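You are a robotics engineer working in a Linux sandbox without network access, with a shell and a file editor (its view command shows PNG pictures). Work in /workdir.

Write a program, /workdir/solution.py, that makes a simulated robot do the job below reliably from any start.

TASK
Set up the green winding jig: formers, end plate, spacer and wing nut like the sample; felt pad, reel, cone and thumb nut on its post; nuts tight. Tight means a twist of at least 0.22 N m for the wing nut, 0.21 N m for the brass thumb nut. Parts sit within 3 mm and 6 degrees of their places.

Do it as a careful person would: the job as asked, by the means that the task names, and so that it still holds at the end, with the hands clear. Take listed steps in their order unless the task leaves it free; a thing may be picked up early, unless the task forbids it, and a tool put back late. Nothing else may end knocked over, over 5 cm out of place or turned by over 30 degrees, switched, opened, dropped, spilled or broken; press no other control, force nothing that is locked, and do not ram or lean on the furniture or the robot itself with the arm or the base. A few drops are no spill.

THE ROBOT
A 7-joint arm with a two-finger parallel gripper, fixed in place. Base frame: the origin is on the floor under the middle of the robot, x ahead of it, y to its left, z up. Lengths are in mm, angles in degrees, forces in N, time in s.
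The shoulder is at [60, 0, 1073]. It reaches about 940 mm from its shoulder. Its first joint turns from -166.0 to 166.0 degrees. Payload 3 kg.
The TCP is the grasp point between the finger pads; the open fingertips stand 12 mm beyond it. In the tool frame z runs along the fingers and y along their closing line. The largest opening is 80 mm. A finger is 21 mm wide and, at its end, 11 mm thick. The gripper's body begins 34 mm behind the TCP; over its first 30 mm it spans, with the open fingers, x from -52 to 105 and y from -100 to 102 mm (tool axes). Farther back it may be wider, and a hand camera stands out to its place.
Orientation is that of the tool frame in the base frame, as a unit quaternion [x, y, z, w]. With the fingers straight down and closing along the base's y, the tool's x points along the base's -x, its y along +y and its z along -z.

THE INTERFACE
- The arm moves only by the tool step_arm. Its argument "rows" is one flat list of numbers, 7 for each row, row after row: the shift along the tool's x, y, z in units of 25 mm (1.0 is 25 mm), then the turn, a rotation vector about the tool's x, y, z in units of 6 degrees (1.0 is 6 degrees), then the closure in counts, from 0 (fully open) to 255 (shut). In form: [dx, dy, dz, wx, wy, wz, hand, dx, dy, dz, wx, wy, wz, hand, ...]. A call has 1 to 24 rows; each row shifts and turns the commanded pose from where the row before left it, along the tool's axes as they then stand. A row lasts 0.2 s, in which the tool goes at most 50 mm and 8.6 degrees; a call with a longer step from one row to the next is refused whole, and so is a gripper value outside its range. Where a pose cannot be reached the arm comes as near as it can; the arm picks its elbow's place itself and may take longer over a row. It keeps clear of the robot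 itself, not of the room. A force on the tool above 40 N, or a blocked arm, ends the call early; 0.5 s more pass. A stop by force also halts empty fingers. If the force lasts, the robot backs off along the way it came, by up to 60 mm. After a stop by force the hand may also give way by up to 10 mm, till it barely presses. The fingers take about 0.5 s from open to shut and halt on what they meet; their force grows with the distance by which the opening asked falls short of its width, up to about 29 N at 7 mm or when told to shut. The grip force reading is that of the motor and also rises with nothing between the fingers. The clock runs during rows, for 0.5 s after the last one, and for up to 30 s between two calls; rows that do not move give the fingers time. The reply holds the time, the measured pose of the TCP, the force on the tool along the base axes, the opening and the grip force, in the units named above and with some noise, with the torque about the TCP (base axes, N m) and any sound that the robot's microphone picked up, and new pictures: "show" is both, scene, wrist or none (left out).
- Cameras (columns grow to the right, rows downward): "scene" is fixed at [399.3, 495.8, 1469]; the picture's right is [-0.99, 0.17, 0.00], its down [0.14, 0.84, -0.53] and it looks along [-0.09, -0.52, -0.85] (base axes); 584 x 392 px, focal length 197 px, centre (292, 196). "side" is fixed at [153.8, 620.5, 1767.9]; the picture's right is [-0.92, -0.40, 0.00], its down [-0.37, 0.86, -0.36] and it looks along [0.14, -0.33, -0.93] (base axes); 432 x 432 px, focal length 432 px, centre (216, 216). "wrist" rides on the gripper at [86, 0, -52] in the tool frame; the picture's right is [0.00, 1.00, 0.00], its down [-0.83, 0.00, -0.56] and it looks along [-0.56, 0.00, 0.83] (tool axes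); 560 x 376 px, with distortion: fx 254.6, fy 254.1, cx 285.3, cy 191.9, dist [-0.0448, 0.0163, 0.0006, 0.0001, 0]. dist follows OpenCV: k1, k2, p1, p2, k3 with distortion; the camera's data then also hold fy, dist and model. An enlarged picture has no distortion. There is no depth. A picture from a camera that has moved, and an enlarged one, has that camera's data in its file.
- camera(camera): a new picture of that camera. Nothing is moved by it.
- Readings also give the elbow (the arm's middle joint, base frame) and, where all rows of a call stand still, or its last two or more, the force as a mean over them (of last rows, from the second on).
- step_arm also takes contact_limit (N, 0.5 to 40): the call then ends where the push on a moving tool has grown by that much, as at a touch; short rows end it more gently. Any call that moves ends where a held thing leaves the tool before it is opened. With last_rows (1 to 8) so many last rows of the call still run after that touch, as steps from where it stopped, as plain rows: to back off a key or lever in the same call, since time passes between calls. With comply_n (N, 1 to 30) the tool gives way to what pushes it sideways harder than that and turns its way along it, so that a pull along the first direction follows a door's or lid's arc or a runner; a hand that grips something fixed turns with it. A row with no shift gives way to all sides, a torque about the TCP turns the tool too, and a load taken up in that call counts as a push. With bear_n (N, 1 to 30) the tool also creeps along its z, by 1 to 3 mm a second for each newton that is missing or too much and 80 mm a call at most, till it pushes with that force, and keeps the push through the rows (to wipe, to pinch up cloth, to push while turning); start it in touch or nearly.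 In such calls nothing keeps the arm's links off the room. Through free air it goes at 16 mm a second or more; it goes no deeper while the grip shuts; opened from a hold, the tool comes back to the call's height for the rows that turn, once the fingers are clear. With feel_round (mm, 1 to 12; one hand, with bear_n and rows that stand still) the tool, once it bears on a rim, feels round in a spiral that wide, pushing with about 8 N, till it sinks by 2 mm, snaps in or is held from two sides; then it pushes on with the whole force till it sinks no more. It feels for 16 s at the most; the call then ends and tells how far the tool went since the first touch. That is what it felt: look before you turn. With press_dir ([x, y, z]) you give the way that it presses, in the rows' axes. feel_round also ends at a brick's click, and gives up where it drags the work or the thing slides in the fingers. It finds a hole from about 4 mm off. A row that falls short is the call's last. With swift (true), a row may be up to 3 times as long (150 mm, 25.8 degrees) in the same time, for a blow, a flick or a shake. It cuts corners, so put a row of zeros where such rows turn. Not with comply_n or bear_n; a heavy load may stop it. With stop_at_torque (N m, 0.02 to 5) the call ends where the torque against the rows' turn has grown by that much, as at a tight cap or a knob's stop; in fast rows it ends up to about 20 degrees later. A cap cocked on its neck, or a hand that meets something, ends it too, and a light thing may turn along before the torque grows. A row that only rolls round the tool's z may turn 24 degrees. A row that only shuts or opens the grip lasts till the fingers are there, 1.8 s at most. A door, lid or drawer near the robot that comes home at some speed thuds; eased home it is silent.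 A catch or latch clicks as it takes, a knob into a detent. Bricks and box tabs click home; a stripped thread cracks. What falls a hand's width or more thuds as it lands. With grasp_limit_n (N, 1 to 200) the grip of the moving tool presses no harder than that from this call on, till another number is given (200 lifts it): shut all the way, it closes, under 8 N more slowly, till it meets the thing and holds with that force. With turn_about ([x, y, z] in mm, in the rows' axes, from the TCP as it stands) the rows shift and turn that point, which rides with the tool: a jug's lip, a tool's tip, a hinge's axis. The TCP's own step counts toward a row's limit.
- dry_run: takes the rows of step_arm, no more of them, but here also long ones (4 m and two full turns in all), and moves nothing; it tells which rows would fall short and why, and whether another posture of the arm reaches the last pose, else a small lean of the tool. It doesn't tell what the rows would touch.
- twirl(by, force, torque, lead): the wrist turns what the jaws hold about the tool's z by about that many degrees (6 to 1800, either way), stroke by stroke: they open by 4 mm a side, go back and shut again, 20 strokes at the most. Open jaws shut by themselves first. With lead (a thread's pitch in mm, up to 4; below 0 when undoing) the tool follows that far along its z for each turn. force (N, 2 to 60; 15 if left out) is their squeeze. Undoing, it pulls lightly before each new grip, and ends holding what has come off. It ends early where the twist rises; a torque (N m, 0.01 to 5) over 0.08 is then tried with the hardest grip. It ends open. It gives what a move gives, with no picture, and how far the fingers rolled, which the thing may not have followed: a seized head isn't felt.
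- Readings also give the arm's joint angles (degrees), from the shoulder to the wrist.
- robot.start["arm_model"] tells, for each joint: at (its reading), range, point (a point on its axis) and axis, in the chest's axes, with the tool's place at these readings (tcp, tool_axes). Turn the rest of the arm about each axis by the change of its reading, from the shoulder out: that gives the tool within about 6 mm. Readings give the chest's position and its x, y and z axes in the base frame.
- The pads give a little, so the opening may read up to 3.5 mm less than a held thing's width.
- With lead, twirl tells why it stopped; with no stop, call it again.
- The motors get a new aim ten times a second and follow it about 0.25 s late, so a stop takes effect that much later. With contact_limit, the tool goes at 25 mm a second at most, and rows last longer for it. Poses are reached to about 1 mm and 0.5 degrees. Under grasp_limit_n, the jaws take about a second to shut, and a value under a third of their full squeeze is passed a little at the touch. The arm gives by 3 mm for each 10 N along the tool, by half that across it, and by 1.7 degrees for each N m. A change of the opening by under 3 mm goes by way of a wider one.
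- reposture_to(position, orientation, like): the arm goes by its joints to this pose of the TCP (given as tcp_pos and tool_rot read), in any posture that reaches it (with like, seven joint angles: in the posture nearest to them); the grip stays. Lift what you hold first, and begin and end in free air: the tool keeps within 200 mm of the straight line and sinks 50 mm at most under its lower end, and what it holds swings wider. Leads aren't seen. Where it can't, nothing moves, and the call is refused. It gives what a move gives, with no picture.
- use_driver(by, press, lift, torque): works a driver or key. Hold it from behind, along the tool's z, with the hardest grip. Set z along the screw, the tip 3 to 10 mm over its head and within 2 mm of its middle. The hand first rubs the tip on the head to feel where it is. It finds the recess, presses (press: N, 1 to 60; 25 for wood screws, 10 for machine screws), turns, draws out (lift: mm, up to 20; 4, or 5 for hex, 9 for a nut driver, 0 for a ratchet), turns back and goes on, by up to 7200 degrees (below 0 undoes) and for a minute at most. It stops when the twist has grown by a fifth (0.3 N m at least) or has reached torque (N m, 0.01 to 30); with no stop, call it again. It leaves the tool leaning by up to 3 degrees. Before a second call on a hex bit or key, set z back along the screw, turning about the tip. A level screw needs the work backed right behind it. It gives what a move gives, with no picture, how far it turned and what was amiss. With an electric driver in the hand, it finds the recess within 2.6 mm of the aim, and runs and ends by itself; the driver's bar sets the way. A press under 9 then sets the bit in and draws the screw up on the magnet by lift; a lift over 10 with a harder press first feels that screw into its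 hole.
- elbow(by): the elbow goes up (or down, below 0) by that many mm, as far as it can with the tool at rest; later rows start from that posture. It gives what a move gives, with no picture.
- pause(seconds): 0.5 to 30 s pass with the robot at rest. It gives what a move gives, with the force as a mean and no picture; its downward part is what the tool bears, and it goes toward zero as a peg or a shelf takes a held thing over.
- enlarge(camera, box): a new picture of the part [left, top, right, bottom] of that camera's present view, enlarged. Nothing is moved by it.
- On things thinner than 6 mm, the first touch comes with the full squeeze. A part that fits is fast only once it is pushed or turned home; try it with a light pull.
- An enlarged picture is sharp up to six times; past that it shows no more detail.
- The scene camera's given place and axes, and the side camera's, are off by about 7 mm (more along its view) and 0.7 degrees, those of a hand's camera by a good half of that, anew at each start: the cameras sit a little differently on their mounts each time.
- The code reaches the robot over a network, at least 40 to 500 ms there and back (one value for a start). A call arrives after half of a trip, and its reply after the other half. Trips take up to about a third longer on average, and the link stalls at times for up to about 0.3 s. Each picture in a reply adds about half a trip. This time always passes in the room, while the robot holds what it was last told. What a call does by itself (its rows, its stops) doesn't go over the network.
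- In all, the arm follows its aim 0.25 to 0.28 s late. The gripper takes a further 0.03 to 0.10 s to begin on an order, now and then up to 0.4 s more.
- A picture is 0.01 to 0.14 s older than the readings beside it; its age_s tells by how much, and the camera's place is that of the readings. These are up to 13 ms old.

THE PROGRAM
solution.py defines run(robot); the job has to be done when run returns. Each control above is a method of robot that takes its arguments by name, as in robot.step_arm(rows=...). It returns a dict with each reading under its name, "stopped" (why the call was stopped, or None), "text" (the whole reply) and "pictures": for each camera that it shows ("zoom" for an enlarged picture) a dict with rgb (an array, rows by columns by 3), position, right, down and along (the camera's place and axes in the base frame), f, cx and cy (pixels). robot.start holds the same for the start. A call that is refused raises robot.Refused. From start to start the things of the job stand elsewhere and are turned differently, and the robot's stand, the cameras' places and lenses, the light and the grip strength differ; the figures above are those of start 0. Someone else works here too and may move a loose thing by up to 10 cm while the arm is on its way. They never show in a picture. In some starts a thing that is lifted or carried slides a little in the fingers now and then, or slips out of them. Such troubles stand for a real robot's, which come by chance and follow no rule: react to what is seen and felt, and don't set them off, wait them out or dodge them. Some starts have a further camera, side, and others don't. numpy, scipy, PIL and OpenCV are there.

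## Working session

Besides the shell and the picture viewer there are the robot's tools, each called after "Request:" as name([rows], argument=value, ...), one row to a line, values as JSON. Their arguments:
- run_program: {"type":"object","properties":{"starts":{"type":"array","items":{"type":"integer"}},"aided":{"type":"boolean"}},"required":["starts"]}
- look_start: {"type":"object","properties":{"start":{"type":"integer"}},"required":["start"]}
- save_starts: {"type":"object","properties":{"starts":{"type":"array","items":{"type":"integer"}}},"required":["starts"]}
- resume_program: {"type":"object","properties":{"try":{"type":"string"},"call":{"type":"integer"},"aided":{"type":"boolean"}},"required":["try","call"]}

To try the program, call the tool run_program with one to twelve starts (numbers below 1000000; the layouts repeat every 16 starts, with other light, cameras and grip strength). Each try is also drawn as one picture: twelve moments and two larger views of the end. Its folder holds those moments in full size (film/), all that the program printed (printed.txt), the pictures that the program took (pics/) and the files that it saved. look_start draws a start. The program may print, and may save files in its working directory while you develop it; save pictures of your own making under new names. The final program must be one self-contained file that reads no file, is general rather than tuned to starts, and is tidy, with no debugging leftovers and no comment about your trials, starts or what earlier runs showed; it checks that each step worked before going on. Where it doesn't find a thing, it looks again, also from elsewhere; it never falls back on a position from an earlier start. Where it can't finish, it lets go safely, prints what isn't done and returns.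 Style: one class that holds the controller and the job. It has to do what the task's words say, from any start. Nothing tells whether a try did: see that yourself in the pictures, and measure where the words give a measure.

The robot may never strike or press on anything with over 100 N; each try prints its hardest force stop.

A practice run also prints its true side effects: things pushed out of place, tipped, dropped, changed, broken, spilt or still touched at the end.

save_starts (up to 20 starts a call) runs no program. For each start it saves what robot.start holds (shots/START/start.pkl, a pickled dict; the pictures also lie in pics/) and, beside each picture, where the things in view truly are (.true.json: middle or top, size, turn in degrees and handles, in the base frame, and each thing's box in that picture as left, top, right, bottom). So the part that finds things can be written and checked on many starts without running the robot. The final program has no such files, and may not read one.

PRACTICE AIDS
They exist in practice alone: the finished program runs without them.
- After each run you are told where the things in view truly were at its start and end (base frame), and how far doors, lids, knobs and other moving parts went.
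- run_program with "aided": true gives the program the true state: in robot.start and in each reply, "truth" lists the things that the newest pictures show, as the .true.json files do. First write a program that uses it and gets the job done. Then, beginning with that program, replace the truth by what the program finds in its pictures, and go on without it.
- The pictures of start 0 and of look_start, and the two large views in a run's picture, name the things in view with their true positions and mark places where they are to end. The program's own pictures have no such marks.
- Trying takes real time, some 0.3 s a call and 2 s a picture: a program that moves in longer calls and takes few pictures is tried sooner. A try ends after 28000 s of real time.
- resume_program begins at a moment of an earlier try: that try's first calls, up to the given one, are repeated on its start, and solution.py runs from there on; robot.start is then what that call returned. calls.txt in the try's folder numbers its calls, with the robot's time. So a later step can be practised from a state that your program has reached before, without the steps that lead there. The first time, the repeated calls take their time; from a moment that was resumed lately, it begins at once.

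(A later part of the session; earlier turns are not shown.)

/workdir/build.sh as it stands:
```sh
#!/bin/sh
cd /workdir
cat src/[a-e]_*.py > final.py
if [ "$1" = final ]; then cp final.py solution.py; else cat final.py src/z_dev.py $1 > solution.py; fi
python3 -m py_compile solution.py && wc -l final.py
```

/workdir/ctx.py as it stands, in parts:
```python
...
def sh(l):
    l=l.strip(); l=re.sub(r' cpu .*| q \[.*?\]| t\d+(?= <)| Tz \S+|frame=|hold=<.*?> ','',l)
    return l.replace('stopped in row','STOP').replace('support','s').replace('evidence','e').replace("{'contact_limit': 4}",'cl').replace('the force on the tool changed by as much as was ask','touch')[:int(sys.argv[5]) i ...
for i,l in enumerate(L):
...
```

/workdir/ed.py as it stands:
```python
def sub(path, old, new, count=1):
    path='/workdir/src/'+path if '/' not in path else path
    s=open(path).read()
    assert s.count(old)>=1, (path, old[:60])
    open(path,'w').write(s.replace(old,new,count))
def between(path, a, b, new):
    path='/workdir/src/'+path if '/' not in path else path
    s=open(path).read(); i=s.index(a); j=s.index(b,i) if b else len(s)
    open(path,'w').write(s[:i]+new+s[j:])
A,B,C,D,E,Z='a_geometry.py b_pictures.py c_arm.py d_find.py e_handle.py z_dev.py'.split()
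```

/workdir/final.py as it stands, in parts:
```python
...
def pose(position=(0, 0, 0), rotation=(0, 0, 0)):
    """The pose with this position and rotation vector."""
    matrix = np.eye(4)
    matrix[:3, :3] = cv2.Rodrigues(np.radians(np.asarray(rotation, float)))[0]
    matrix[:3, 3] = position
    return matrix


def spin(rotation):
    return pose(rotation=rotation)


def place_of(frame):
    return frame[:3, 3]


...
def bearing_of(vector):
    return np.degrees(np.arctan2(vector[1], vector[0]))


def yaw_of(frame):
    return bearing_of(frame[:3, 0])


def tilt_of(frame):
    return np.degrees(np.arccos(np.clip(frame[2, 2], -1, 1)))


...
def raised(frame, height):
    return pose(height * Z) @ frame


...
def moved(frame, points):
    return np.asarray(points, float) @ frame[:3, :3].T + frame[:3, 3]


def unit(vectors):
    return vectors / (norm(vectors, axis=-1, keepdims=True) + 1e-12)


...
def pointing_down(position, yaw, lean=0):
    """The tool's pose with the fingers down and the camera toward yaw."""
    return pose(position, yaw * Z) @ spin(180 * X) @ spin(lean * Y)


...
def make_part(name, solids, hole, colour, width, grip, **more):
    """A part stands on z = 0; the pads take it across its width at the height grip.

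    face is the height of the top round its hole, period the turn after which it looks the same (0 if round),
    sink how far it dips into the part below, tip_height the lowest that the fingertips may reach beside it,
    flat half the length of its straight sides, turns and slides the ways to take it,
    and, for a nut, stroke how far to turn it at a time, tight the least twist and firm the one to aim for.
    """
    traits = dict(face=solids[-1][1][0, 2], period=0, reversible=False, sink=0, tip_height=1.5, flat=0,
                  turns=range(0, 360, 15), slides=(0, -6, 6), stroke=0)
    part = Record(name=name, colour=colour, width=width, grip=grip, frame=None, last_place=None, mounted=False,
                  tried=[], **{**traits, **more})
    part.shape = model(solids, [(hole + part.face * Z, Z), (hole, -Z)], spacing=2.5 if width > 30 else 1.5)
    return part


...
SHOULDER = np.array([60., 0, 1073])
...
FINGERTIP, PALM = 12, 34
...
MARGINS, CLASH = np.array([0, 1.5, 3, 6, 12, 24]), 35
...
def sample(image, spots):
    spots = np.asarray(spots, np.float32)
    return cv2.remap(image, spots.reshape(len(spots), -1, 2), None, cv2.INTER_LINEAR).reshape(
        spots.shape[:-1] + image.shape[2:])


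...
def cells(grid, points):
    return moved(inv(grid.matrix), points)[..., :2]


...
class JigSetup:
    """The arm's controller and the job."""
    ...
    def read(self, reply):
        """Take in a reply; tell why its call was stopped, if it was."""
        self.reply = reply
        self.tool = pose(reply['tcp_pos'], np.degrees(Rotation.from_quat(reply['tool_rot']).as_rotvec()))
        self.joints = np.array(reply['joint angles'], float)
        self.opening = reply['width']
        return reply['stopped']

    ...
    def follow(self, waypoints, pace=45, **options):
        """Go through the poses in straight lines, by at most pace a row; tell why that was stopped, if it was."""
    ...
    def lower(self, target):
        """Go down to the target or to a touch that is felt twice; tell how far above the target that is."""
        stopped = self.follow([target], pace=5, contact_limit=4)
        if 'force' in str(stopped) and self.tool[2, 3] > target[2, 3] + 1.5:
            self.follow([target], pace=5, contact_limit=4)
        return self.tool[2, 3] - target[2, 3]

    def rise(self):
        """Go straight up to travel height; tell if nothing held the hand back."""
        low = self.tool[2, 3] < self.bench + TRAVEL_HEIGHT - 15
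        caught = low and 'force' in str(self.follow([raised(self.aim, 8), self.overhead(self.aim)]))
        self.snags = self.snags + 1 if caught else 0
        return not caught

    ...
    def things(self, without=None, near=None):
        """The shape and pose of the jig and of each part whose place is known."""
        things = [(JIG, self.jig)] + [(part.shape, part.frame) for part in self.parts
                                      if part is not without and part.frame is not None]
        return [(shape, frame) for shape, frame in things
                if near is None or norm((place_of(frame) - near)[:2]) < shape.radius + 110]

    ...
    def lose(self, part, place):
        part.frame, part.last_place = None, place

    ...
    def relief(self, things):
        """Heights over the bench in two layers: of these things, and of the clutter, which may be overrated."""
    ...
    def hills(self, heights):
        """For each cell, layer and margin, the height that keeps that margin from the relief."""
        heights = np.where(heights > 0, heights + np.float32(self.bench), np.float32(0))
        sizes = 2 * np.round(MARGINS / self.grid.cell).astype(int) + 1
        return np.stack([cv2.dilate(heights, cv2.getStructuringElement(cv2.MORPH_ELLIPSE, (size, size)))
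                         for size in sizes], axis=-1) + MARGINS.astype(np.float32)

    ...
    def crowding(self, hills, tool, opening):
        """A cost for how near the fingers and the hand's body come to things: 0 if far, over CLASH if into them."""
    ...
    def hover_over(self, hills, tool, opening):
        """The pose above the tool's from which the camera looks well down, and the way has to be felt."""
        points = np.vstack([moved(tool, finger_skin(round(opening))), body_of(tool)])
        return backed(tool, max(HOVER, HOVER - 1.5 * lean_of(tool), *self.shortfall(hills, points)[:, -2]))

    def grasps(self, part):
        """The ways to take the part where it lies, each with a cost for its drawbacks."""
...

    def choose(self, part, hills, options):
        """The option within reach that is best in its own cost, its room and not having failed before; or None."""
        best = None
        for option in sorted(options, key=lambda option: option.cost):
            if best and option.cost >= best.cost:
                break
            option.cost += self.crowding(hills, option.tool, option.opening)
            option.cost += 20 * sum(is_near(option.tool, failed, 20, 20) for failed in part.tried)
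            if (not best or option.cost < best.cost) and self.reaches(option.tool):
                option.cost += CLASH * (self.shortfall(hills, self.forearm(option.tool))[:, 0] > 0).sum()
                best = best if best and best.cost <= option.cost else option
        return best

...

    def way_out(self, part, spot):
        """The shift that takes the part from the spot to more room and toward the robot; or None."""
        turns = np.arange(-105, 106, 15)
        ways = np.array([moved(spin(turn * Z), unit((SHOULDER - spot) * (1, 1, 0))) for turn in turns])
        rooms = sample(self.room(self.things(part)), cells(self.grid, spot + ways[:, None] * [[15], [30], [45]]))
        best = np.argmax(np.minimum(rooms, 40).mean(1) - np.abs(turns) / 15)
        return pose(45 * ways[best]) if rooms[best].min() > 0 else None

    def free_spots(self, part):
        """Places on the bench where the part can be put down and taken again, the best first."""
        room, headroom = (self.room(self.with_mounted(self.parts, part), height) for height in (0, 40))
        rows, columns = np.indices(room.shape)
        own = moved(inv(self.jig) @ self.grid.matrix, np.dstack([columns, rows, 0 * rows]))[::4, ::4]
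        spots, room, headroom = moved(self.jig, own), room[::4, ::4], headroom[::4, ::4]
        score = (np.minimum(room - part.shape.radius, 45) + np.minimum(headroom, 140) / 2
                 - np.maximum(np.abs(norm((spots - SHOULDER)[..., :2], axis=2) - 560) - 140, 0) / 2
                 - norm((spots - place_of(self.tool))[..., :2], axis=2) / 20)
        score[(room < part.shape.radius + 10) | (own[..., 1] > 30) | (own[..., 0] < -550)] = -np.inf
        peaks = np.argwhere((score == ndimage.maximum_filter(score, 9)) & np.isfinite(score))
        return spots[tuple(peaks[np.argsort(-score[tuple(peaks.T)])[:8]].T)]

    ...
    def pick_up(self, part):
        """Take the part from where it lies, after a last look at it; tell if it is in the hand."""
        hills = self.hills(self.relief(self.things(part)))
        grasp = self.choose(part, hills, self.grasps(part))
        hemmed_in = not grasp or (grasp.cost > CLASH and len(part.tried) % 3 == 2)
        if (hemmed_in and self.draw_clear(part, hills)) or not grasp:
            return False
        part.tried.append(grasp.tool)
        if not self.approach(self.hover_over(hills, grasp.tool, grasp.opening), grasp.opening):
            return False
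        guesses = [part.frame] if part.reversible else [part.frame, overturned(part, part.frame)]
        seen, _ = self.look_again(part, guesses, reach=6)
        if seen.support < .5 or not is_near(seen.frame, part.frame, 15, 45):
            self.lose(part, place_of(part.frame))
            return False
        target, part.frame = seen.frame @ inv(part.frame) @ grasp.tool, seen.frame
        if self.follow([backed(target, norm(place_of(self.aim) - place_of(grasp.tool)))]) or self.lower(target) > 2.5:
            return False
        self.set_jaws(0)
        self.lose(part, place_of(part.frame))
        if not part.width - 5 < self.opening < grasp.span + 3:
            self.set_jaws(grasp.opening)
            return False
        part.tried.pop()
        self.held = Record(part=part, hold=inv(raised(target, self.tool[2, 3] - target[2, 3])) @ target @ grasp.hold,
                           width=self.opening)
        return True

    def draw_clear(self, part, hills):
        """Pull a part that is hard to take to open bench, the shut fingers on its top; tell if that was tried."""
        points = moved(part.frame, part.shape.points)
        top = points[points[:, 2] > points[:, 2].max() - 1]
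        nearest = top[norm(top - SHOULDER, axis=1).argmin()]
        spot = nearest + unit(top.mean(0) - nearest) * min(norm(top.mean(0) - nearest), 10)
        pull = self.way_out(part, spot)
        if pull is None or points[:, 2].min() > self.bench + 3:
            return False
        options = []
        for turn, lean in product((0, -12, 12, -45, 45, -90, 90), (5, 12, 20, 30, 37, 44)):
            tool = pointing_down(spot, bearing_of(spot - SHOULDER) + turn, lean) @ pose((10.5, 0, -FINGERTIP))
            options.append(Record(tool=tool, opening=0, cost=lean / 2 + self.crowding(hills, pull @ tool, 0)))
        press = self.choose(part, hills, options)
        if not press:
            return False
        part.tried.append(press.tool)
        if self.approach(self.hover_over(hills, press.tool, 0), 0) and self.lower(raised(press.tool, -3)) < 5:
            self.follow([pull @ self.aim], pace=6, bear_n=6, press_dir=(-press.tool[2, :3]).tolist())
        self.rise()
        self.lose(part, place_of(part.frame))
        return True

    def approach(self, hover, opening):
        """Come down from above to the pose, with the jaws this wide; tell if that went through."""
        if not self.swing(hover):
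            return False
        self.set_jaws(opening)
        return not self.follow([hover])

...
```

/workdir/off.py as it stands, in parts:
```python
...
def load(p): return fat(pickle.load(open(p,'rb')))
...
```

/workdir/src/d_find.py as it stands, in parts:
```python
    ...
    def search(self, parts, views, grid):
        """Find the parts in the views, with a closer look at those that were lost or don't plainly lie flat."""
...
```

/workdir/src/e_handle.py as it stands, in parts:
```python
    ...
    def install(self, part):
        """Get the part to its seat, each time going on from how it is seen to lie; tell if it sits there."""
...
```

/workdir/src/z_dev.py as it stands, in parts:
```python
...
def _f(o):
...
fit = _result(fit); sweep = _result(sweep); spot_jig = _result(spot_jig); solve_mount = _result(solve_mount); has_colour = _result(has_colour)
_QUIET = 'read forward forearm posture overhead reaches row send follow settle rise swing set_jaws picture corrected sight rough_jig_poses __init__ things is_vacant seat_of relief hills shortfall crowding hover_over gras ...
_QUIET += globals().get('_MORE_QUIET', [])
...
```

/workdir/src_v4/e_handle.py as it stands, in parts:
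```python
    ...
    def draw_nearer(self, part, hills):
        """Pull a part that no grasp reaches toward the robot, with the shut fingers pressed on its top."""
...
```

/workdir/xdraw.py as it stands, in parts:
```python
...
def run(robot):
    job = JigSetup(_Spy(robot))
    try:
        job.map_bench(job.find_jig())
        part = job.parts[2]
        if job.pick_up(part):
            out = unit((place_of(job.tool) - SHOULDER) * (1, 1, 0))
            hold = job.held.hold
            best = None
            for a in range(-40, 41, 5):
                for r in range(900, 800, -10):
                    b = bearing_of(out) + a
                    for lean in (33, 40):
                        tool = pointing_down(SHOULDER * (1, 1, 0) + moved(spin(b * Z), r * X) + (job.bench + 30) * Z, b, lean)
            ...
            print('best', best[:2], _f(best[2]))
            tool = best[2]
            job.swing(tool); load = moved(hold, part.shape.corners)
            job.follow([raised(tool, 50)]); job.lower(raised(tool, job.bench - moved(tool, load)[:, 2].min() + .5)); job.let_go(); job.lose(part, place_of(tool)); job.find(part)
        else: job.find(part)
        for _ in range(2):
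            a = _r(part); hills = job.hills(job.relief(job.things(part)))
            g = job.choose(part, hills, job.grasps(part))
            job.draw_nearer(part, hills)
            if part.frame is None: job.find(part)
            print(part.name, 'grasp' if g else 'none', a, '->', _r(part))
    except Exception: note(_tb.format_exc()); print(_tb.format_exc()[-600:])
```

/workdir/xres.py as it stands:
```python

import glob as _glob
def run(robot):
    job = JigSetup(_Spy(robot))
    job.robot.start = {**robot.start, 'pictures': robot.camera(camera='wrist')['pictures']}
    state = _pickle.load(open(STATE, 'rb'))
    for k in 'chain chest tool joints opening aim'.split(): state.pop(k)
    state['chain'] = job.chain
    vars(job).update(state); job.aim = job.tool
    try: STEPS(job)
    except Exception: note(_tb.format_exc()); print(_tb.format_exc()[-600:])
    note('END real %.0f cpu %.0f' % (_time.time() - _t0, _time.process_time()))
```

View /workdir/tmp/vv.png

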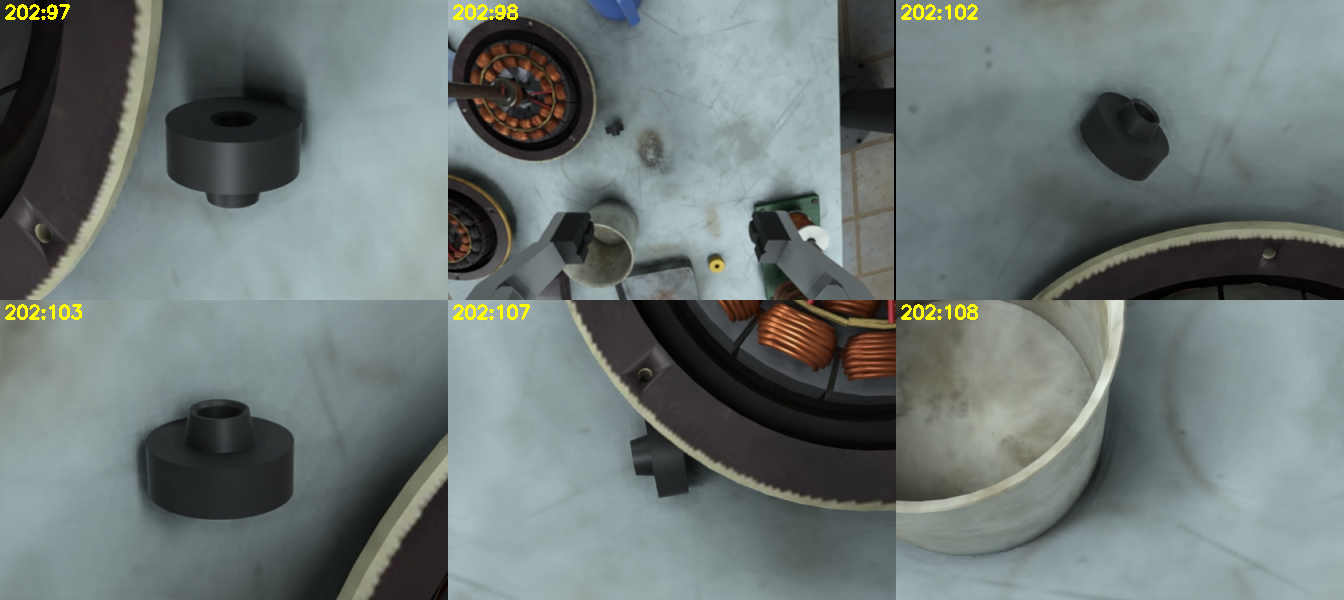

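```bash
cd /workdir && cat > tmp/rg.py <<'EOF'
import glob,re,collections
import numpy as np
S=collections.defaultdict(lambda:[0,0,0]); ex=[]
for d in sorted(glob.glob('runs/0[3456]*_start*/log.txt')):
    if re.search('05[678]_',d): continue
    cur=None
    for l in open(d):
        s=l.strip()
        if s.startswith('> pick_up'): cur=dict(name=s[10:].strip(),g=None,low=None,seen=None)
        elif cur and s.startswith('< choose') and cur['g'] is None:
            m=re.search(r'tool=<(\S+) (\S+) (\S+) y(\S+) t(\S+)> hold=<(\S+) (\S+) (\S+) y(\S+) t(\S+)> span=(\S+) opening=(\S+) cost=([0-9.]+)',s); cur['g']=list(map(float,m.groups())) if m else 0
        elif cur and s.startswith('> draw'): cur=None
        elif cur and s.startswith('< look_again'): cur['seen']=float(re.search(r' t(\S+)>',s).group(1))
        elif cur and s.startswith('< lower'): cur['low']=float(s.split()[2])
        elif cur and s.startswith('< pick_up'):
            g=cur['g']
            if g and cur['low'] is not None:
                ok=s.split()[2]=='True'; tilted=cur['seen']>10
                rolled=abs(g[6])>.6
                key=(('former' if 'former' in cur['name'] else cur['name']),'tilted' if tilted else 'flat','rolled' if rolled else 'square','clash' if g[-1]>35 else 'free')
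                S[key][0 if ok else (1 if cur['low']>2.5 else 2)]+=1
            cur=None
for k in sorted(S): print(k,'ok/touched/missed',S[k])
EOF
python3 tmp/rg.py
```

```text
('cone', 'flat', 'square', 'clash') ok/touched/missed [2, 0, 1]
('cone', 'flat', 'square', 'free') ok/touched/missed [79, 1, 0]
('cone', 'tilted', 'rolled', 'clash') ok/touched/missed [5, 14, 7]
('cone', 'tilted', 'rolled', 'free') ok/touched/missed [6, 0, 0]
('cone', 'tilted', 'square', 'clash') ok/touched/missed [0, 1, 0]
('cone', 'tilted', 'square', 'free') ok/touched/missed [11, 0, 0]
('end plate', 'flat', 'square', 'free') ok/touched/missed [66, 0, 0]
('felt pad', 'flat', 'square', 'free') ok/touched/missed [73, 2, 0]
('former', 'flat', 'square', 'free') ok/touched/missed [256, 0, 4]
('former', 'tilted', 'square', 'free') ok/touched/missed [2, 0, 1]
('reel', 'flat', 'square', 'free') ok/touched/missed [77, 0, 0]
('spacer', 'flat', 'square', 'free') ok/touched/missed [68, 0, 1]
('spacer', 'tilted', 'rolled', 'clash') ok/touched/missed [1, 3, 0]
('spacer', 'tilted', 'square', 'free') ok/touched/missed [1, 0, 0]
('thumb nut', 'flat', 'square', 'clash') ok/touched/missed [1, 0, 0]
('thumb nut', 'flat', 'square', 'free') ok/touched/missed [82, 0, 0]
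('thumb nut', 'tilted', 'rolled', 'free') ok/touched/missed [4, 0, 0]
('thumb nut', 'tilted', 'square', 'free') ok/touched/missed [12, 0, 0]
('wing nut', 'flat', 'square', 'free') ok/touched/missed [88, 1, 0]
('wing nut', 'tilted', 'rolled', 'clash') ok/touched/missed [0, 1, 2]
```

```bash
cd /workdir && cp -r src src_v6 && cp final.py tmp/final_060.py && cat > tmp/e70.py <<'EOF'
from ed import *
sub(E,'''        hemmed_in = not grasp or (grasp.cost > CLASH and len(part.tried) % 3 == 2)
        if (hemmed_in and self.draw_clear(part, hills)) or not grasp:
            return False
''','''        if not grasp or self.crowding(hills, grasp.tool, grasp.opening) > CLASH:
            press = self.choose(part, hills, self.presses(part, hills))
            if press and (not grasp or press.cost < grasp.cost):
                self.draw_clear(part, press, hills)
        if not grasp or part.frame is None:
            return False
''')
between(E,'    def draw_clear','    def approach','''    def draw_clear(self, part, press, hills):
        """Pull a part that is hemmed in or too far off to open bench, with the shut fingers pressed on its top."""
        part.tried.append(press.tool)
        if self.approach(self.hover_over(hills, press.tool, 0), 0) and self.lower(raised(press.tool, -3)) < 5:
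            self.follow([press.pull @ self.aim], pace=6, bear_n=6, press_dir=(-press.tool[2, :3]).tolist())
        self.rise()
        self.lose(part, place_of(part.frame))

''')
between(D,'    def way_out','    def free_spots','')
sub(D,'''    def choose(self, part, hills, options):''','''    def presses(self, part, hills):
        """The ways to pull the part along the bench, each with a cost; a part that stands level might tip over."""
        points = moved(part.frame, part.shape.points)
        if points[:, 2].min() > self.bench + 3:
            return
        top = points[points[:, 2] > points[:, 2].max() - 1]
        nearest = top[norm(top - SHOULDER, axis=1).argmin()]
        spot = nearest + unit(top.mean(0) - nearest) * min(norm(top.mean(0) - nearest), 10)
        outward, room = bearing_of(spot - SHOULDER), self.room(self.things(part))
        for way in range(-100, 101, 20):
            shifts = moved(spin((outward + way) * Z), np.outer((-15, -30, -45), X))
            rooms = np.minimum(sample(room, cells(self.grid, spot + shifts)), 40)
            if rooms.min() == 0:
                continue
            pull, drawback = pose(shifts[-1]), 40 - rooms.mean() + abs(way) / 15 + 20 * (tilt_of(part.frame) < 1)
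            for turn, lean in product((0, -12, 12, -45, 45, -90, 90), (5, 12, 20, 30, 37, 44)):
                tool = pointing_down(spot, outward + turn, lean) @ pose((10.5, 0, -FINGERTIP))
                cost = drawback + lean / 4 + self.crowding(hills, pull @ tool, 0)
                yield Record(tool=tool, pull=pull, opening=0, cost=cost)

    def choose(self, part, hills, options):''')
sub(Z,"hover_over grasps","hover_over grasps presses room")
EOF
PYTHONPATH=. python3 tmp/e70.py; ./build.sh; awk 'length>120' final.py; ls runs/060_start202/state_cone* runs/059_start184/state_*
cat > tmp/t2.py <<'EOF'
exec(open('/workdir/final.py').read())
import pickle,glob,time
def P(o): return None if not o else (place_of(o.tool).round().tolist(),round(yaw_of(o.tool)),round(180-tilt_of(o.tool)),round(o.cost), place_of(o.pull).round().tolist() if hasattr(o,'pull') else '')
def case(f,name,mid,yaw,tilt):
    job=JigSetup.__new__(JigSetup); vars(job).update(pickle.load(open(glob.glob(f)[0],'rb')))
    part=[p for p in job.parts if p.name==name][0]; part.tried=[]
    part.frame=pose(mid,yaw*Z)@spin(tilt*Y)
    t=time.time(); hills=job.hills(job.relief(job.things(part)))
    g=job.choose(part,hills,job.grasps(part)); t1=time.time(); p=job.choose(part,hills,job.presses(part,hills))
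    print(name,mid,'grasp',P(g),g and round(job.crowding(hills,g.tool,g.opening)),'press',P(p),round(t1-t,1),round(time.time()-t1,1))
case('runs/060_start202/state_cone*','cone',(767.7,526.2,774.2),118.4,90)
case('runs/060_start202/state_cone*','cone',(751.9,517.2,774.2),-45,90)
case('runs/060_start202/state_cone*','cone',(781,530,774.2),0,90)
case('runs/055_start82/state_cone*','cone',(855.4,93.4,774.2),-28.7,90)
case('runs/055_start82/state_largest*','cone',(838.8,66.6,774.2),-36.9,90)
case('runs/060_start82/state_largest*','cone',(838.8,66.6,774.2),-36.9,90)
case('runs/059_start184/state_cone*','cone',(544.8,565.1,764.5),3,37.8)
case('runs/059_start184/state_spacer*','spacer',(503,570,771),-14,90)
case('runs/059_start184/state_largest*','small former',(930,200,760.3),-14,0)
EOF
python3 tmp/t2.py
```

```text
1482 final.py
runs/059_start184/state_cone_413.pkl
runs/059_start184/state_end_plate_119.pkl
runs/059_start184/state_felt_pad_383.pkl
runs/059_start184/state_large_former_68.pkl
runs/059_start184/state_largest_former_50.pkl
runs/059_start184/state_reel_398.pkl
runs/059_start184/state_small_former_84.pkl
runs/059_start184/state_smallest_former_101.pkl
runs/059_start184/state_spacer_137.pkl
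runs/059_start184/state_thumb_nut_588.pkl
runs/059_start184/state_thumb_nut_742.pkl
runs/059_start184/state_thumb_nut_768.pkl
runs/059_start184/state_wing_nut_324.pkl
runs/059_start184/state_wing_nut_709.pkl
runs/059_start184/state_wing_nut_742.pkl
runs/060_start202/state_cone_355.pkl
cone (767.7, 526.2, 774.2) grasp ([758.0, 539.0, 788.0], 123, 31, 134, '') 104 press ([762.0, 535.0, 804.0], 37, 44, 71, [-42.0, 17.0, 0.0]) 9.5 1.0
cone (751.9, 517.2, 774.2) grasp ([754.0, 512.0, 787.0], -45, 30, 131, '') 103 press ([759.0, 509.0, 804.0], 36, 44, 29, [-11.0, -44.0, 0.0]) 10.1 0.9
cone (781, 530, 774.2) grasp None None press None 11.5 10.9
cone (855.4, 93.4, 774.2) grasp ([870.0, 84.0, 781.0], -29, 15, 66, '') 50 press ([873.0, 87.0, 802.0], -6, 12, 20, [-45.0, -5.0, 0.0]) 3.2 0.7
cone (838.8, 66.6, 774.2) grasp ([846.0, 58.0, 787.0], -37, 30, 35, '') 7 press ([857.0, 63.0, 801.0], 16, 5, 14, [-45.0, -3.0, 0.0]) 3.2 1.1
cone (838.8, 66.6, 774.2) grasp ([850.0, 55.0, 788.0], -42, 31, 51, '') 20 press ([847.0, 59.0, 804.0], 49, 44, 40, [11.0, -44.0, 0.0]) 3.6 0.4
cone (544.8, 565.1, 764.5) grasp ([550.0, 559.0, 788.0], -123, 32, 31, '') 15 press ([550.0, 572.0, 798.0], 49, 5, 19, [-29.0, -34.0, 0.0]) 3.2 0.7
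spacer (503, 570, 771) grasp ([504.0, 568.0, 785.0], -14, 30, 89, '') 56 press ([517.0, 563.0, 795.0], -38, 12, 33, [40.0, -21.0, 0.0]) 1.5 0.7
small former (930, 200, 760.3) grasp ([920.0, 203.0, 780.0], -14, 40, 84, '') 68 press ([906.0, 200.0, 791.0], 1, 30, 166, [3.0, -45.0, 0.0]) 15.6 4.4
```

```bash
cd /workdir && cat > tmp/e71.py <<'EOF'
from ed import *
sub(E,"if not grasp or self.crowding(hills, grasp.tool, grasp.opening) > CLASH:","if not grasp or grasp.cost > CLASH:")
sub(E,"(not grasp or press.cost < grasp.cost):","(not grasp or press.cost + 15 * part.pulls < grasp.cost):")
sub(E,'''        part.tried.append(press.tool)
''','''        part.tried.append(press.tool)
        part.pulls += 1
''')
sub(A,"tried=[], **","tried=[], pulls=0, **")
EOF
PYTHONPATH=. python3 tmp/e71.py
cat > xst.py <<'EOF'

STATE = '/workdir/runs/060_start202/state_cone_355.pkl'
def STEPS(job):
    for p in job.parts: p.pulls = 0
    print(job.install(job.stacks[1][2]))
EOF
./build.sh "xres.py xst.py"; awk 'length>120' final.py; sed -n 1,45p src/e_handle.py
```

```text
1483 final.py
    # ------------------------------------------------------------ handling parts

    def pick_up(self, part):
        """Take the part from where it lies, after a last look at it; tell if it is in the hand."""
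        hills = self.hills(self.relief(self.things(part)))
        grasp = self.choose(part, hills, self.grasps(part))
        if not grasp or grasp.cost > CLASH:
            press = self.choose(part, hills, self.presses(part, hills))
            if press and (not grasp or press.cost + 15 * part.pulls < grasp.cost):
                self.draw_clear(part, press, hills)
        if not grasp or part.frame is None:
            return False
        part.tried.append(grasp.tool)
        if not self.approach(self.hover_over(hills, grasp.tool, grasp.opening), grasp.opening):
            return False
        guesses = [part.frame] if part.reversible else [part.frame, overturned(part, part.frame)]
        seen, _ = self.look_again(part, guesses, reach=6)
        if seen.support < .5 or not is_near(seen.frame, part.frame, 15, 45):
            self.lose(part, place_of(part.frame))
            return False
        target, part.frame = seen.frame @ inv(part.frame) @ grasp.tool, seen.frame
        if self.follow([backed(target, norm(place_of(self.aim) - place_of(grasp.tool)))]) or self.lower(target) > 2.5:
            return False
        self.set_jaws(0)
        self.lose(part, place_of(part.frame))
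        if not part.width - 5 < self.opening < grasp.span + 3:
            self.set_jaws(grasp.opening)
            return False
        part.tried.pop()
        self.held = Record(part=part, hold=inv(raised(target, self.tool[2, 3] - target[2, 3])) @ target @ grasp.hold,
                           width=self.opening)
        return True

    def draw_clear(self, part, press, hills):
        """Pull a part that is hemmed in or too far off to open bench, with the shut fingers pressed on its top."""
        part.tried.append(press.tool)
        part.pulls += 1
        if self.approach(self.hover_over(hills, press.tool, 0), 0) and self.lower(raised(press.tool, -3)) < 5:
            self.follow([press.pull @ self.aim], pace=6, bear_n=6, press_dir=(-press.tool[2, :3]).tolist())
        self.rise()
        self.lose(part, place_of(part.frame))

    def approach(self, hover, opening):
        """Come down from above to the pose, with the jaws this wide; tell if that went through."""
        if not self.swing(hover):
```

Request:
resume_program(try="060_start202", call=355)

```text
start 202: the program ran to its end; ended at 859 s after 93 calls; force stops 1, the hardest at 40 N; side effects: none; picture: runs/061_start202/film.png
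truly, at the start (base frame, mm): largest former middle [615.0, 286.0, 767.0], turned -44.0 degrees; large former middle [515.0, 374.0, 767.0], turned 119.0 degrees; small former middle [737.0, 136.0, 767.0], turned 4.0 degrees; smallest former middle [595.0, 486.0, 767.0], turned -47.0 degrees; end plate middle [541.0, 561.0, 765.0], turned 142.0 degrees; aluminium spacer middle [474.0, 598.0, 768.0], turned -136.0 degrees; red felt pad middle [689.0, 361.0, 764.0], turned -73.0 degrees; copper reel middle [826.0, 226.0, 782.0], turned 138.0 degrees; black cone middle [327.0, 704.0, 768.0], turned -135.0 degrees; wing nut middle [634.0, 208.0, 768.0], turned 27.0 degrees; brass thumb nut middle [473.0, 630.0, 767.0], turned -24.0 degrees
truly, at the end (base frame, mm): largest former middle [338.0, 567.0, 820.0], turned -45.0 degrees; large former middle [463.0, 404.0, 767.0], turned 177.0 degrees; small former middle [338.0, 567.0, 834.0], turned 135.0 degrees; smallest former middle [338.0, 567.0, 849.0], turned -45.0 degrees; end plate middle [338.0, 567.0, 862.0], turned 135.0 degrees; aluminium spacer middle [338.0, 567.0, 888.0], turned -133.0 degrees; red felt pad middle [423.0, 482.0, 784.0], turned 83.0 degrees; copper reel middle [424.0, 482.0, 810.0], turned -39.0 degrees; black cone middle [423.0, 482.0, 834.0], turned 51.0 degrees; wing nut middle [338.0, 567.0, 909.0], turned 39.0 degrees; brass thumb nut middle [473.0, 630.0, 767.0], turned -24.0 degrees; cone holder middle [262.0, 643.0, 768.0], turned 45.0 degrees; plastic tub middle [679.0, 665.0, 803.0], turned 135.0 degrees; parts tray middle [495.0, 778.0, 772.0], turned 135.0 degrees; sample former set middle [230.0, 746.0, 823.0], turned -45.0 degrees
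True
```

```bash
cd /workdir && grep -nE "> (install|pick_up|draw|set_down|put_on)|< (look_again|choose|lower|landing|install)|STOPTEXT|bear_n" runs/061_start202/log.txt | sed -E 's/ hold=<[^>]*>//; s/cpu.*//; s/the commanded.*//; s/.press_dir[^}]*//; s/stopped in row//; s/the force on the tool changed by as much as was asked/touch/' | cut -c1-150 | head -70
```

```text
1: > install cone 
4:   > pick_up cone 
6:     < choose {tool=<621.7 402.4 779.1 y-169.2 t0.0> span=28.12 opening=42.12 cost=0.00} 
19:     < look_again [{frame=<620.5 396.3 760.1 y-4.2 t0.0> support=0.10 evidence=-39.88} view1] 
71:   > pick_up cone 
73:     < choose {tool=<668.0 467.5 777.6 y66.8 t128.0> span=28.32 opening=42.32 cost=22.09} 
84:     < look_again [{frame=<669.2 470.9 776.3 y-52.4 t0.7> support=0.87 evidence=114.67} view9] 
90:     < lower 0.62 
94:   > set_down  
99:       < choose {tool=<604.7 426.4 779.4 y-173.1 t33.0> opening=40.10 cost=0.67} 
100:     < landing <604.7 426.4 779.4 y-173.1 t33.0> 
112:         STOPTEXT  20: touch; 
114:         STOPTEXT  1: touch; 
115:     < lower 2.35 
164:   > pick_up cone 
166:     < choose {tool=<618.6 426.2 777.9 y7.5 t20.0> span=28.00 opening=42.00 cost=10.07} 
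177:     < look_again [{frame=<606.3 425.1 774.2 y-172.5 t90.2> support=0.92 evidence=92.01} view13] 
183:     < lower -0.90 
187:   > set_down  
192:       < choose {tool=<613.9 427.6 776.6 y7.5 t40.0> opening=40.70 cost=0.00} 
193:     < landing <613.9 427.6 776.6 y7.5 t40.0> 
205:     < lower 0.33 
254:   > pick_up cone 
256:     < choose {tool=<616.8 430.9 776.5 y-156.2 t10.0> span=28.00 opening=42.00 cost=4.93} 
267:     < look_again [{frame=<609.2 427.3 763.8 y23.8 t37.3> support=0.88 evidence=80.20} view17] 
273:     < lower 0.58 
277:   > set_down  
282:       < choose {tool=<612.3 426.8 776.1 y-156.1 t27.3> opening=40.80 cost=0.00} 
283:     < landing <612.3 426.8 776.1 y-156.1 t27.3> 
295:     < lower -0.30 
344:   > pick_up cone 
346:     < choose {tool=<615.7 427.8 779.1 y-9.5 t0.0> span=28.12 opening=42.12 cost=0.00} 
357:     < look_again [{frame=<615.9 428.0 760.1 y-114.5 t0.0> support=0.94 evidence=95.46} view21] 
363:     < lower -0.32 
367:   > put_on_pin  
394:           STOPTEXT  3: touch; 
396:           STOPTEXT  6: touch; 
397:       < lower -0.10 
409:     < look_again [{frame=<424.6 482.9 826.1 y-134.9 t0.0> support=0.91 evidence=82.51} view23] 
415: < install True 
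```

```bash
cd /workdir && python3 - <<'EOF'
s=open('/workdir/xdraw.py').read()
s=s.replace("part = job.parts[2]\n","part = job.parts[[2, 8, 7, 10, 5, 4][int(round(place_of(job.jig)[0] / 7) + round(place_of(job.jig)[1] / 7)) % 6]]\n")
s=s.replace("job.draw_nearer(part, hills)","p = job.choose(part, hills, job.presses(part, hills))\n            if p: print('press', _f(p)); job.draw_clear(part, p, hills)")
open('/workdir/xdraw.py','w').write(s)
EOF
./build.sh xdraw.py
```

```text
1483 final.py
```

Request:
run_program(starts=[1,3,8,9,10,14])

```text
start 1: the program ran to its end; ended at 284 s after 121 calls; force stops 0; side effects: none; picture: runs/062_start1/film.png
truly, at the start (base frame, mm): largest former middle [677.0, 255.0, 767.0], turned 21.0 degrees; large former middle [523.0, 203.0, 767.0], turned 152.0 degrees; small former middle [863.0, 11.0, 767.0], turned -29.0 degrees; smallest former middle [643.0, 92.0, 767.0], turned -144.0 degrees; end plate middle [561.0, 391.0, 765.0], turned 55.0 degrees; aluminium spacer middle [715.0, 36.0, 768.0], turned -93.0 degrees; red felt pad middle [774.0, -64.0, 764.0], turned -4.0 degrees; copper reel middle [729.0, 142.0, 782.0], turned -55.0 degrees; black cone middle [489.0, 461.0, 768.0], turned 13.0 degrees; wing nut middle [555.0, 306.0, 768.0], turned 103.0 degrees; brass thumb nut middle [408.0, 540.0, 767.0], turned 96.0 degrees
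truly, at the end (base frame, mm): largest former middle [677.0, 255.0, 767.0], turned 21.0 degrees; large former middle [523.0, 203.0, 767.0], turned 152.0 degrees; small former middle [863.0, 11.0, 767.0], turned -29.0 degrees; smallest former middle [643.0, 92.0, 767.0], turned -144.0 degrees; end plate middle [561.0, 391.0, 765.0], turned 55.0 degrees; aluminium spacer middle [715.0, 36.0, 768.0], turned -93.0 degrees; red felt pad middle [774.0, -64.0, 764.0], turned -4.0 degrees; copper reel middle [636.0, 685.0, 782.0], turned 76.0 degrees; black cone middle [489.0, 461.0, 768.0], turned 13.0 degrees; wing nut middle [555.0, 306.0, 768.0], turned 103.0 degrees; brass thumb nut middle [408.0, 540.0, 767.0], turned 96.0 degrees; parts tray middle [530.0, 601.0, 772.0], turned 135.0 degrees; plastic tub middle [717.0, 481.0, 803.0], turned 134.0 degrees; slot insulating paper middle [680.0, 734.0, 760.0]; leather wallet middle [771.0, 683.0, 774.0], turned 121.0 degrees; finned motor housing middle [655.0, 888.0, 827.0], turned 135.0 degrees
best (np.float64(811.3279998536957), 890) <666.9 651.0 790.1 y47.0 t40.0>
press {tool=<669.2 648.5 820.0 y34.8 t37.0> pull=<-37.7 24.6 0.0 y0.0 t0.0> opening=0 cost=41.89}
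reel none (906, [680.0, 661.0, 760.0], -1, 0) -> (900, [658.0, 673.0, 760.0], 1, 0)
press {tool=<649.1 662.4 819.7 y48.4 t30.0> pull=<-38.3 23.6 0.0 y0.0 t0.0> opening=0 cost=38.29}
reel grasp (900, [658.0, 673.0, 760.0], 1, 0) -> (896, [637.0, 686.0, 760.0], 59, 0)

start 3: the program ran to its end; ended at 243 s after 100 calls; force stops 0; side effects: none; picture: runs/062_start3/film.png
truly, at the start (base frame, mm): largest former middle [727.0, 157.0, 767.0], turned -50.0 degrees; large former middle [581.0, 302.0, 767.0], turned -44.0 degrees; small former middle [806.0, 57.0, 767.0], turned 125.0 degrees; smallest former middle [687.0, 251.0, 767.0], turned -31.0 degrees; end plate middle [646.0, 437.0, 765.0], turned 63.0 degrees; aluminium spacer middle [742.0, 352.0, 768.0], turned -94.0 degrees; red felt pad middle [797.0, 231.0, 764.0], turned -55.0 degrees; copper reel middle [871.0, 158.0, 782.0], turned -55.0 degrees; black cone middle [315.0, 477.0, 768.0], turned -154.0 degrees; wing nut middle [541.0, 499.0, 768.0], turned 135.0 degrees; brass thumb nut middle [560.0, 390.0, 767.0], turned -43.0 degrees
truly, at the end (base frame, mm): largest former middle [727.0, 157.0, 767.0], turned -50.0 degrees; large former middle [581.0, 302.0, 767.0], turned -44.0 degrees; small former middle [806.0, 57.0, 767.0], turned 125.0 degrees; smallest former middle [687.0, 251.0, 767.0], turned -31.0 degrees; end plate middle [646.0, 437.0, 765.0], turned 63.0 degrees; aluminium spacer middle [742.0, 352.0, 768.0], turned -94.0 degrees; red felt pad middle [797.0, 231.0, 764.0], turned -55.0 degrees; copper reel middle [871.0, 158.0, 782.0], turned -55.0 degrees; black cone middle [315.0, 477.0, 768.0], turned -154.0 degrees; wing nut middle [541.0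, 499.0, 768.0], turned 135.0 degrees; brass thumb nut middle [273.0, 869.0, 767.0], turned 74.0 degrees; sample former set middle [328.0, 664.0, 823.0], turned -36.0 degrees; cone holder middle [334.0, 571.0, 768.0], turned 44.0 degrees; grey fan top cover middle [202.0, 1082.0, 833.0], turned 175.0 degrees; charred stator middle [52.0, 971.0, 832.0], turned -20.0 degrees; grey fan bottom cover middle [202.0, 1082.0, 794.0], turned 175.0 degrees
best (np.float64(867.2457142857143), 880) <244.2 860.5 790.1 y77.9 t33.0>
press {tool=<246.0 872.1 789.9 y78.0 t37.0> pull=<33.4 -30.1 0.0 y0.0 t0.0> opening=0 cost=54.31}
thumb nut grasp (895, [247.0, 875.0, 760.0], 1, 0) -> (893, [273.0, 867.0, 760.0], 2, 0)
press {tool=<272.2 862.0 789.9 y76.2 t44.0> pull=<-10.8 -43.7 0.0 y0.0 t0.0> opening=0 cost=116.59}
thumb nut grasp (893, [273.0, 867.0, 760.0], 2, 0) -> (894, [274.0, 868.0, 760.0], 1, 0)

start 8: the program ran to its end; ended at 221 s after 101 calls; force stops 0; side effects: none; picture: runs/062_start8/film.png
truly, at the start (base frame, mm): largest former middle [647.0, 184.0, 767.0], turned -48.0 degrees; large former middle [506.0, 325.0, 767.0], turned -58.0 degrees; small former middle [733.0, 39.0, 767.0], turned 46.0 degrees; smallest former middle [581.0, 256.0, 767.0], turned -45.0 degrees; end plate middle [631.0, 388.0, 765.0], turned 41.0 degrees; aluminium spacer middle [694.0, 118.0, 768.0], turned 163.0 degrees; red felt pad middle [690.0, 299.0, 764.0], turned -39.0 degrees; copper reel middle [784.0, 171.0, 782.0], turned 19.0 degrees; black cone middle [495.0, 532.0, 768.0], turned -54.0 degrees; wing nut middle [538.0, 189.0, 768.0], turned -79.0 degrees; brass thumb nut middle [540.0, 489.0, 767.0], turned 36.0 degrees
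truly, at the end (base frame, mm): largest former middle [647.0, 184.0, 767.0], turned -48.0 degrees; large former middle [506.0, 325.0, 767.0], turned -58.0 degrees; small former middle [733.0, 39.0, 767.0], turned 46.0 degrees; smallest former middle [581.0, 256.0, 767.0], turned -45.0 degrees; end plate middle [305.0, 862.0, 765.0], turned 164.0 degrees; aluminium spacer middle [694.0, 118.0, 768.0], turned 163.0 degrees; red felt pad middle [690.0, 299.0, 764.0], turned -39.0 degrees; copper reel middle [784.0, 171.0, 782.0], turned 19.0 degrees; black cone middle [495.0, 532.0, 768.0], turned -54.0 degrees; wing nut middle [538.0, 189.0, 768.0], turned -79.0 degrees; brass thumb nut middle [540.0, 489.0, 767.0], turned 36.0 degrees; sample former set middle [230.0, 679.0, 823.0], turned -46.0 degrees; cone holder middle [262.0, 573.0, 768.0], turned 45.0 degrees; parts tray middle [495.0, 707.0, 772.0], turned 135.0 degrees; grey fan top cover middle [132.0, 1082.0, 833.0], turned 175.0 degrees; grey fan stator middle [132.0, 1082.0, 853.0], turned 175.0 degrees
best (np.float64(777.2790868942724), 880) <298.6 847.0 790.4 y74.3 t33.0>
press {tool=<298.0 837.5 786.0 y62.2 t30.0> pull=<3.3 -44.9 0.0 y0.0 t0.0> opening=0 cost=150.37}
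end plate grasp (898, [305.0, 863.0, 760.0], 74, 0) -> (898, [305.0, 863.0, 760.0], 74, 0)
press {tool=<295.6 834.4 786.3 y29.2 t44.0> pull=<-40.5 19.6 0.0 y0.0 t0.0> opening=0 cost=158.08}
end plate grasp (898, [305.0, 863.0, 760.0], 74, 0) -> (897, [305.0, 863.0, 760.0], 74, 0)

start 9: the program ran to its end; ended at 150 s after 79 calls; force stops 0; side effects: none; picture: runs/062_start9/film.png
truly, at the start (base frame, mm): largest former middle [745.0, 142.0, 767.0], turned -45.0 degrees; large former middle [567.0, 245.0, 767.0], turned -123.0 degrees; small former middle [828.0, 40.0, 767.0], turned -5.0 degrees; smallest former middle [694.0, 289.0, 767.0], turned -59.0 degrees; end plate middle [587.0, 499.0, 765.0], turned -137.0 degrees; aluminium spacer middle [519.0, 541.0, 768.0], turned -152.0 degrees; red felt pad middle [837.0, 286.0, 764.0], turned 97.0 degrees; copper reel middle [629.0, 373.0, 782.0], turned 145.0 degrees; black cone middle [469.0, 594.0, 768.0], turned 177.0 degrees; wing nut middle [874.0, 145.0, 768.0], turned 172.0 degrees; brass thumb nut middle [415.0, 396.0, 770.0], turned -114.0 degrees; cone holder middle [368.0, 537.0, 768.0], turned 45.0 degrees
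truly, at the end (base frame, mm): largest former middle [745.0, 142.0, 767.0], turned -45.0 degrees; large former middle [567.0, 245.0, 767.0], turned -123.0 degrees; small former middle [828.0, 40.0, 767.0], turned -5.0 degrees; smallest former middle [694.0, 289.0, 767.0], turned -59.0 degrees; end plate middle [587.0, 499.0, 765.0], turned -137.0 degrees; aluminium spacer middle [519.0, 541.0, 768.0], turned -152.0 degrees; red felt pad middle [837.0, 286.0, 764.0], turned 97.0 degrees; copper reel middle [629.0, 373.0, 782.0], turned 145.0 degrees; black cone middle [469.0, 594.0, 768.0], turned 177.0 degrees; wing nut middle [874.0, 145.0, 768.0], turned 172.0 degrees; brass thumb nut middle [167.0, 893.0, 767.0], turned 104.0 degrees; charred stator middle [68.0, 944.0, 832.0], turned -27.0 degrees; grey fan top cover middle [238.0, 1047.0, 833.0], turned 175.0 degrees; grey fan bottom cover middle [238.0, 1047.0, 794.0], turned 175.0 degrees; sample former set middle [336.0, 640.0, 823.0], turned -45.0 degrees; blue fan top cover middle [-73.0, 1032.0, 818.0], turned -45.0 degrees
truly, parts that move: combination pliers handle turns from 0 (shut) to 32 (open) degrees: 0 at the start, 0 to 0 on the way, 0 at the end
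best (np.float64(890.0), 890) <166.8 883.6 790.6 y83.1 t40.0>
thumb nut grasp (900, [167.0, 893.0, 761.0], 3, 0) -> (900, [167.0, 893.0, 761.0], 3, 0)
thumb nut grasp (900, [167.0, 893.0, 761.0], 3, 0) -> (900, [167.0, 893.0, 761.0], 3, 0)

start 10: the program ran to its end; ended at 155 s after 86 calls; force stops 0; side effects: none; picture: runs/062_start10/film.png
truly, at the start (base frame, mm): largest former middle [615.0, 286.0, 767.0], turned -44.0 degrees; large former middle [515.0, 374.0, 767.0], turned 119.0 degrees; small former middle [737.0, 136.0, 767.0], turned 4.0 degrees; smallest former middle [595.0, 486.0, 767.0], turned -47.0 degrees; end plate middle [541.0, 561.0, 765.0], turned 142.0 degrees; aluminium spacer middle [474.0, 598.0, 768.0], turned -136.0 degrees; red felt pad middle [689.0, 361.0, 764.0], turned -73.0 degrees; copper reel middle [826.0, 226.0, 782.0], turned 138.0 degrees; black cone middle [327.0, 704.0, 768.0], turned -135.0 degrees; wing nut middle [634.0, 208.0, 768.0], turned 27.0 degrees; brass thumb nut middle [473.0, 630.0, 767.0], turned -24.0 degrees
truly, at the end (base frame, mm): largest former middle [615.0, 286.0, 767.0], turned -44.0 degrees; large former middle [515.0, 374.0, 767.0], turned 119.0 degrees; small former middle [737.0, 136.0, 767.0], turned 4.0 degrees; smallest former middle [595.0, 486.0, 767.0], turned -47.0 degrees; end plate middle [541.0, 561.0, 765.0], turned 142.0 degrees; aluminium spacer middle [474.0, 598.0, 768.0], turned -136.0 degrees; red felt pad middle [689.0, 361.0, 764.0], turned -73.0 degrees; copper reel middle [826.0, 226.0, 782.0], turned 138.0 degrees; black cone middle [327.0, 704.0, 768.0], turned -135.0 degrees; wing nut middle [634.0, 208.0, 768.0], turned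 27.0 degrees; brass thumb nut middle [72.0, 907.0, 767.0], turned -167.0 degrees; sample former set middle [230.0, 746.0, 823.0], turned -45.0 degrees; charred stator middle [-19.0, 1042.0, 832.0], turned -20.0 degrees; cone holder middle [262.0, 643.0, 768.0], turned 45.0 degrees; blue fan top cover middle [-178.0, 1137.0, 818.0], turned -45.0 degrees
best (np.float64(890.0), 890) <33.4 889.6 790.1 y91.7 t40.0>
thumb nut none (905, [73.0, 905.0, 760.0], 1, 0) -> (905, [73.0, 905.0, 760.0], 1, 0)
thumb nut none (905, [73.0, 905.0, 760.0], 1, 0) -> (905, [73.0, 905.0, 760.0], 1, 0)

start 14: the program ran to its end; ended at 140 s after 80 calls; force stops 0; side effects: none; picture: runs/062_start14/film.png
truly, at the start (base frame, mm): largest former middle [239.0, -636.0, 767.0], turned -134.0 degrees; large former middle [418.0, -483.0, 767.0], turned 103.0 degrees; small former middle [154.0, -716.0, 767.0], turned -89.0 degrees; smallest former middle [355.0, -575.0, 767.0], turned -132.0 degrees; end plate middle [626.0, -440.0, 765.0], turned 68.0 degrees; aluminium spacer middle [268.0, -553.0, 768.0], turned -53.0 degrees; red felt pad middle [530.0, -518.0, 764.0], turned 5.0 degrees; copper reel middle [299.0, -762.0, 782.0], turned -134.0 degrees; black cone middle [468.0, -328.0, 768.0], turned -38.0 degrees; wing nut middle [459.0, -596.0, 768.0], turned 88.0 degrees; brass thumb nut middle [650.0, -437.0, 777.0], turned -128.0 degrees
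truly, at the end (base frame, mm): largest former middle [239.0, -636.0, 767.0], turned -134.0 degrees; large former middle [418.0, -483.0, 767.0], turned 103.0 degrees; small former middle [154.0, -716.0, 767.0], turned -89.0 degrees; smallest former middle [355.0, -575.0, 767.0], turned -132.0 degrees; end plate middle [935.0, -80.0, 765.0], turned -66.0 degrees; aluminium spacer middle [268.0, -553.0, 768.0], turned -53.0 degrees; red felt pad middle [530.0, -518.0, 764.0], turned 5.0 degrees; copper reel middle [299.0, -762.0, 782.0], turned -134.0 degrees; black cone middle [468.0, -328.0, 768.0], turned -38.0 degrees; wing nut middle [459.0, -596.0, 768.0], turned 88.0 degrees; brass thumb nut middle [741.0, -300.0, 773.0], turned 160.0 degrees; charred stator middle [1042.0, 19.0, 832.0], turned -110.0 degrees; sample former set middle [746.0, -230.0, 823.0], turned -135.0 degrees; grey fan top cover middle [1153.0, -132.0, 833.0], turned 85.0 degrees; grey fan stator middle [1153.0, -132.0, 853.0], turned 85.0 degrees; grey fan bottom cover middle [1153.0, -132.0, 794.0], turned 85.0 degrees
best (np.float64(890.0), 890) <948.8 -45.7 790.2 y-2.9 t40.0>
end plate grasp (878, [934.0, -80.0, 760.0], 24, 0) -> (878, [934.0, -80.0, 760.0], 24, 0)
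end plate grasp (878, [934.0, -80.0, 760.0], 24, 0) -> (878, [934.0, -80.0, 760.0], 24, 0)
```

```bash
cd /workdir && cat > tmp/e72.py <<'EOF'
from ed import *
sub(D,'''            rooms = np.minimum(sample(room, cells(self.grid, spot + shifts)), 40)
            if rooms.min() == 0:
                continue
            pull, drawback = pose(shifts[-1]), 40 - rooms.mean() + abs(way) / 15 + 20 * (tilt_of(part.frame) < 1)
''','''            narrowness = np.maximum(40 - sample(room, cells(self.grid, spot + shifts)), 0).mean()
            pull, drawback = pose(shifts[-1]), narrowness + abs(way) / 12 + 20 * (tilt_of(part.frame) < 1)
''')
EOF
PYTHONPATH=. python3 tmp/e72.py; ./build.sh; awk 'length>120' final.py; python3 tmp/t2.py
```

```text
1481 final.py
cone (767.7, 526.2, 774.2) grasp ([758.0, 539.0, 788.0], 123, 31, 134, '') 104 press ([762.0, 535.0, 804.0], 37, 44, 72, [-42.0, 17.0, 0.0]) 9.5 0.9
cone (751.9, 517.2, 774.2) grasp ([754.0, 512.0, 787.0], -45, 30, 131, '') 103 press ([759.0, 509.0, 804.0], 36, 44, 30, [-11.0, -44.0, 0.0]) 6.4 0.5
cone (781, 530, 774.2) grasp None None press None 7.9 9.3
cone (855.4, 93.4, 774.2) grasp ([870.0, 84.0, 781.0], -29, 15, 66, '') 50 press ([873.0, 87.0, 802.0], -6, 12, 20, [-45.0, -5.0, 0.0]) 2.7 0.8
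cone (838.8, 66.6, 774.2) grasp ([846.0, 58.0, 787.0], -37, 30, 35, '') 7 press ([857.0, 63.0, 801.0], 16, 5, 14, [-45.0, -3.0, 0.0]) 1.7 0.6
cone (838.8, 66.6, 774.2) grasp ([850.0, 55.0, 788.0], -42, 31, 51, '') 20 press ([847.0, 59.0, 804.0], 49, 44, 42, [11.0, -44.0, 0.0]) 2.8 0.6
cone (544.8, 565.1, 764.5) grasp ([550.0, 559.0, 788.0], -123, 32, 31, '') 15 press ([550.0, 572.0, 798.0], 49, 5, 19, [-29.0, -34.0, 0.0]) 2.8 0.7
spacer (503, 570, 771) grasp ([504.0, 568.0, 785.0], -14, 30, 89, '') 56 press ([517.0, 563.0, 795.0], -38, 12, 34, [40.0, -21.0, 0.0]) 1.1 0.7
small former (930, 200, 760.3) grasp ([920.0, 203.0, 780.0], -14, 40, 84, '') 68 press ([906.0, 200.0, 791.0], 1, 30, 167, [-13.0, -43.0, 0.0]) 10.9 3.4
```

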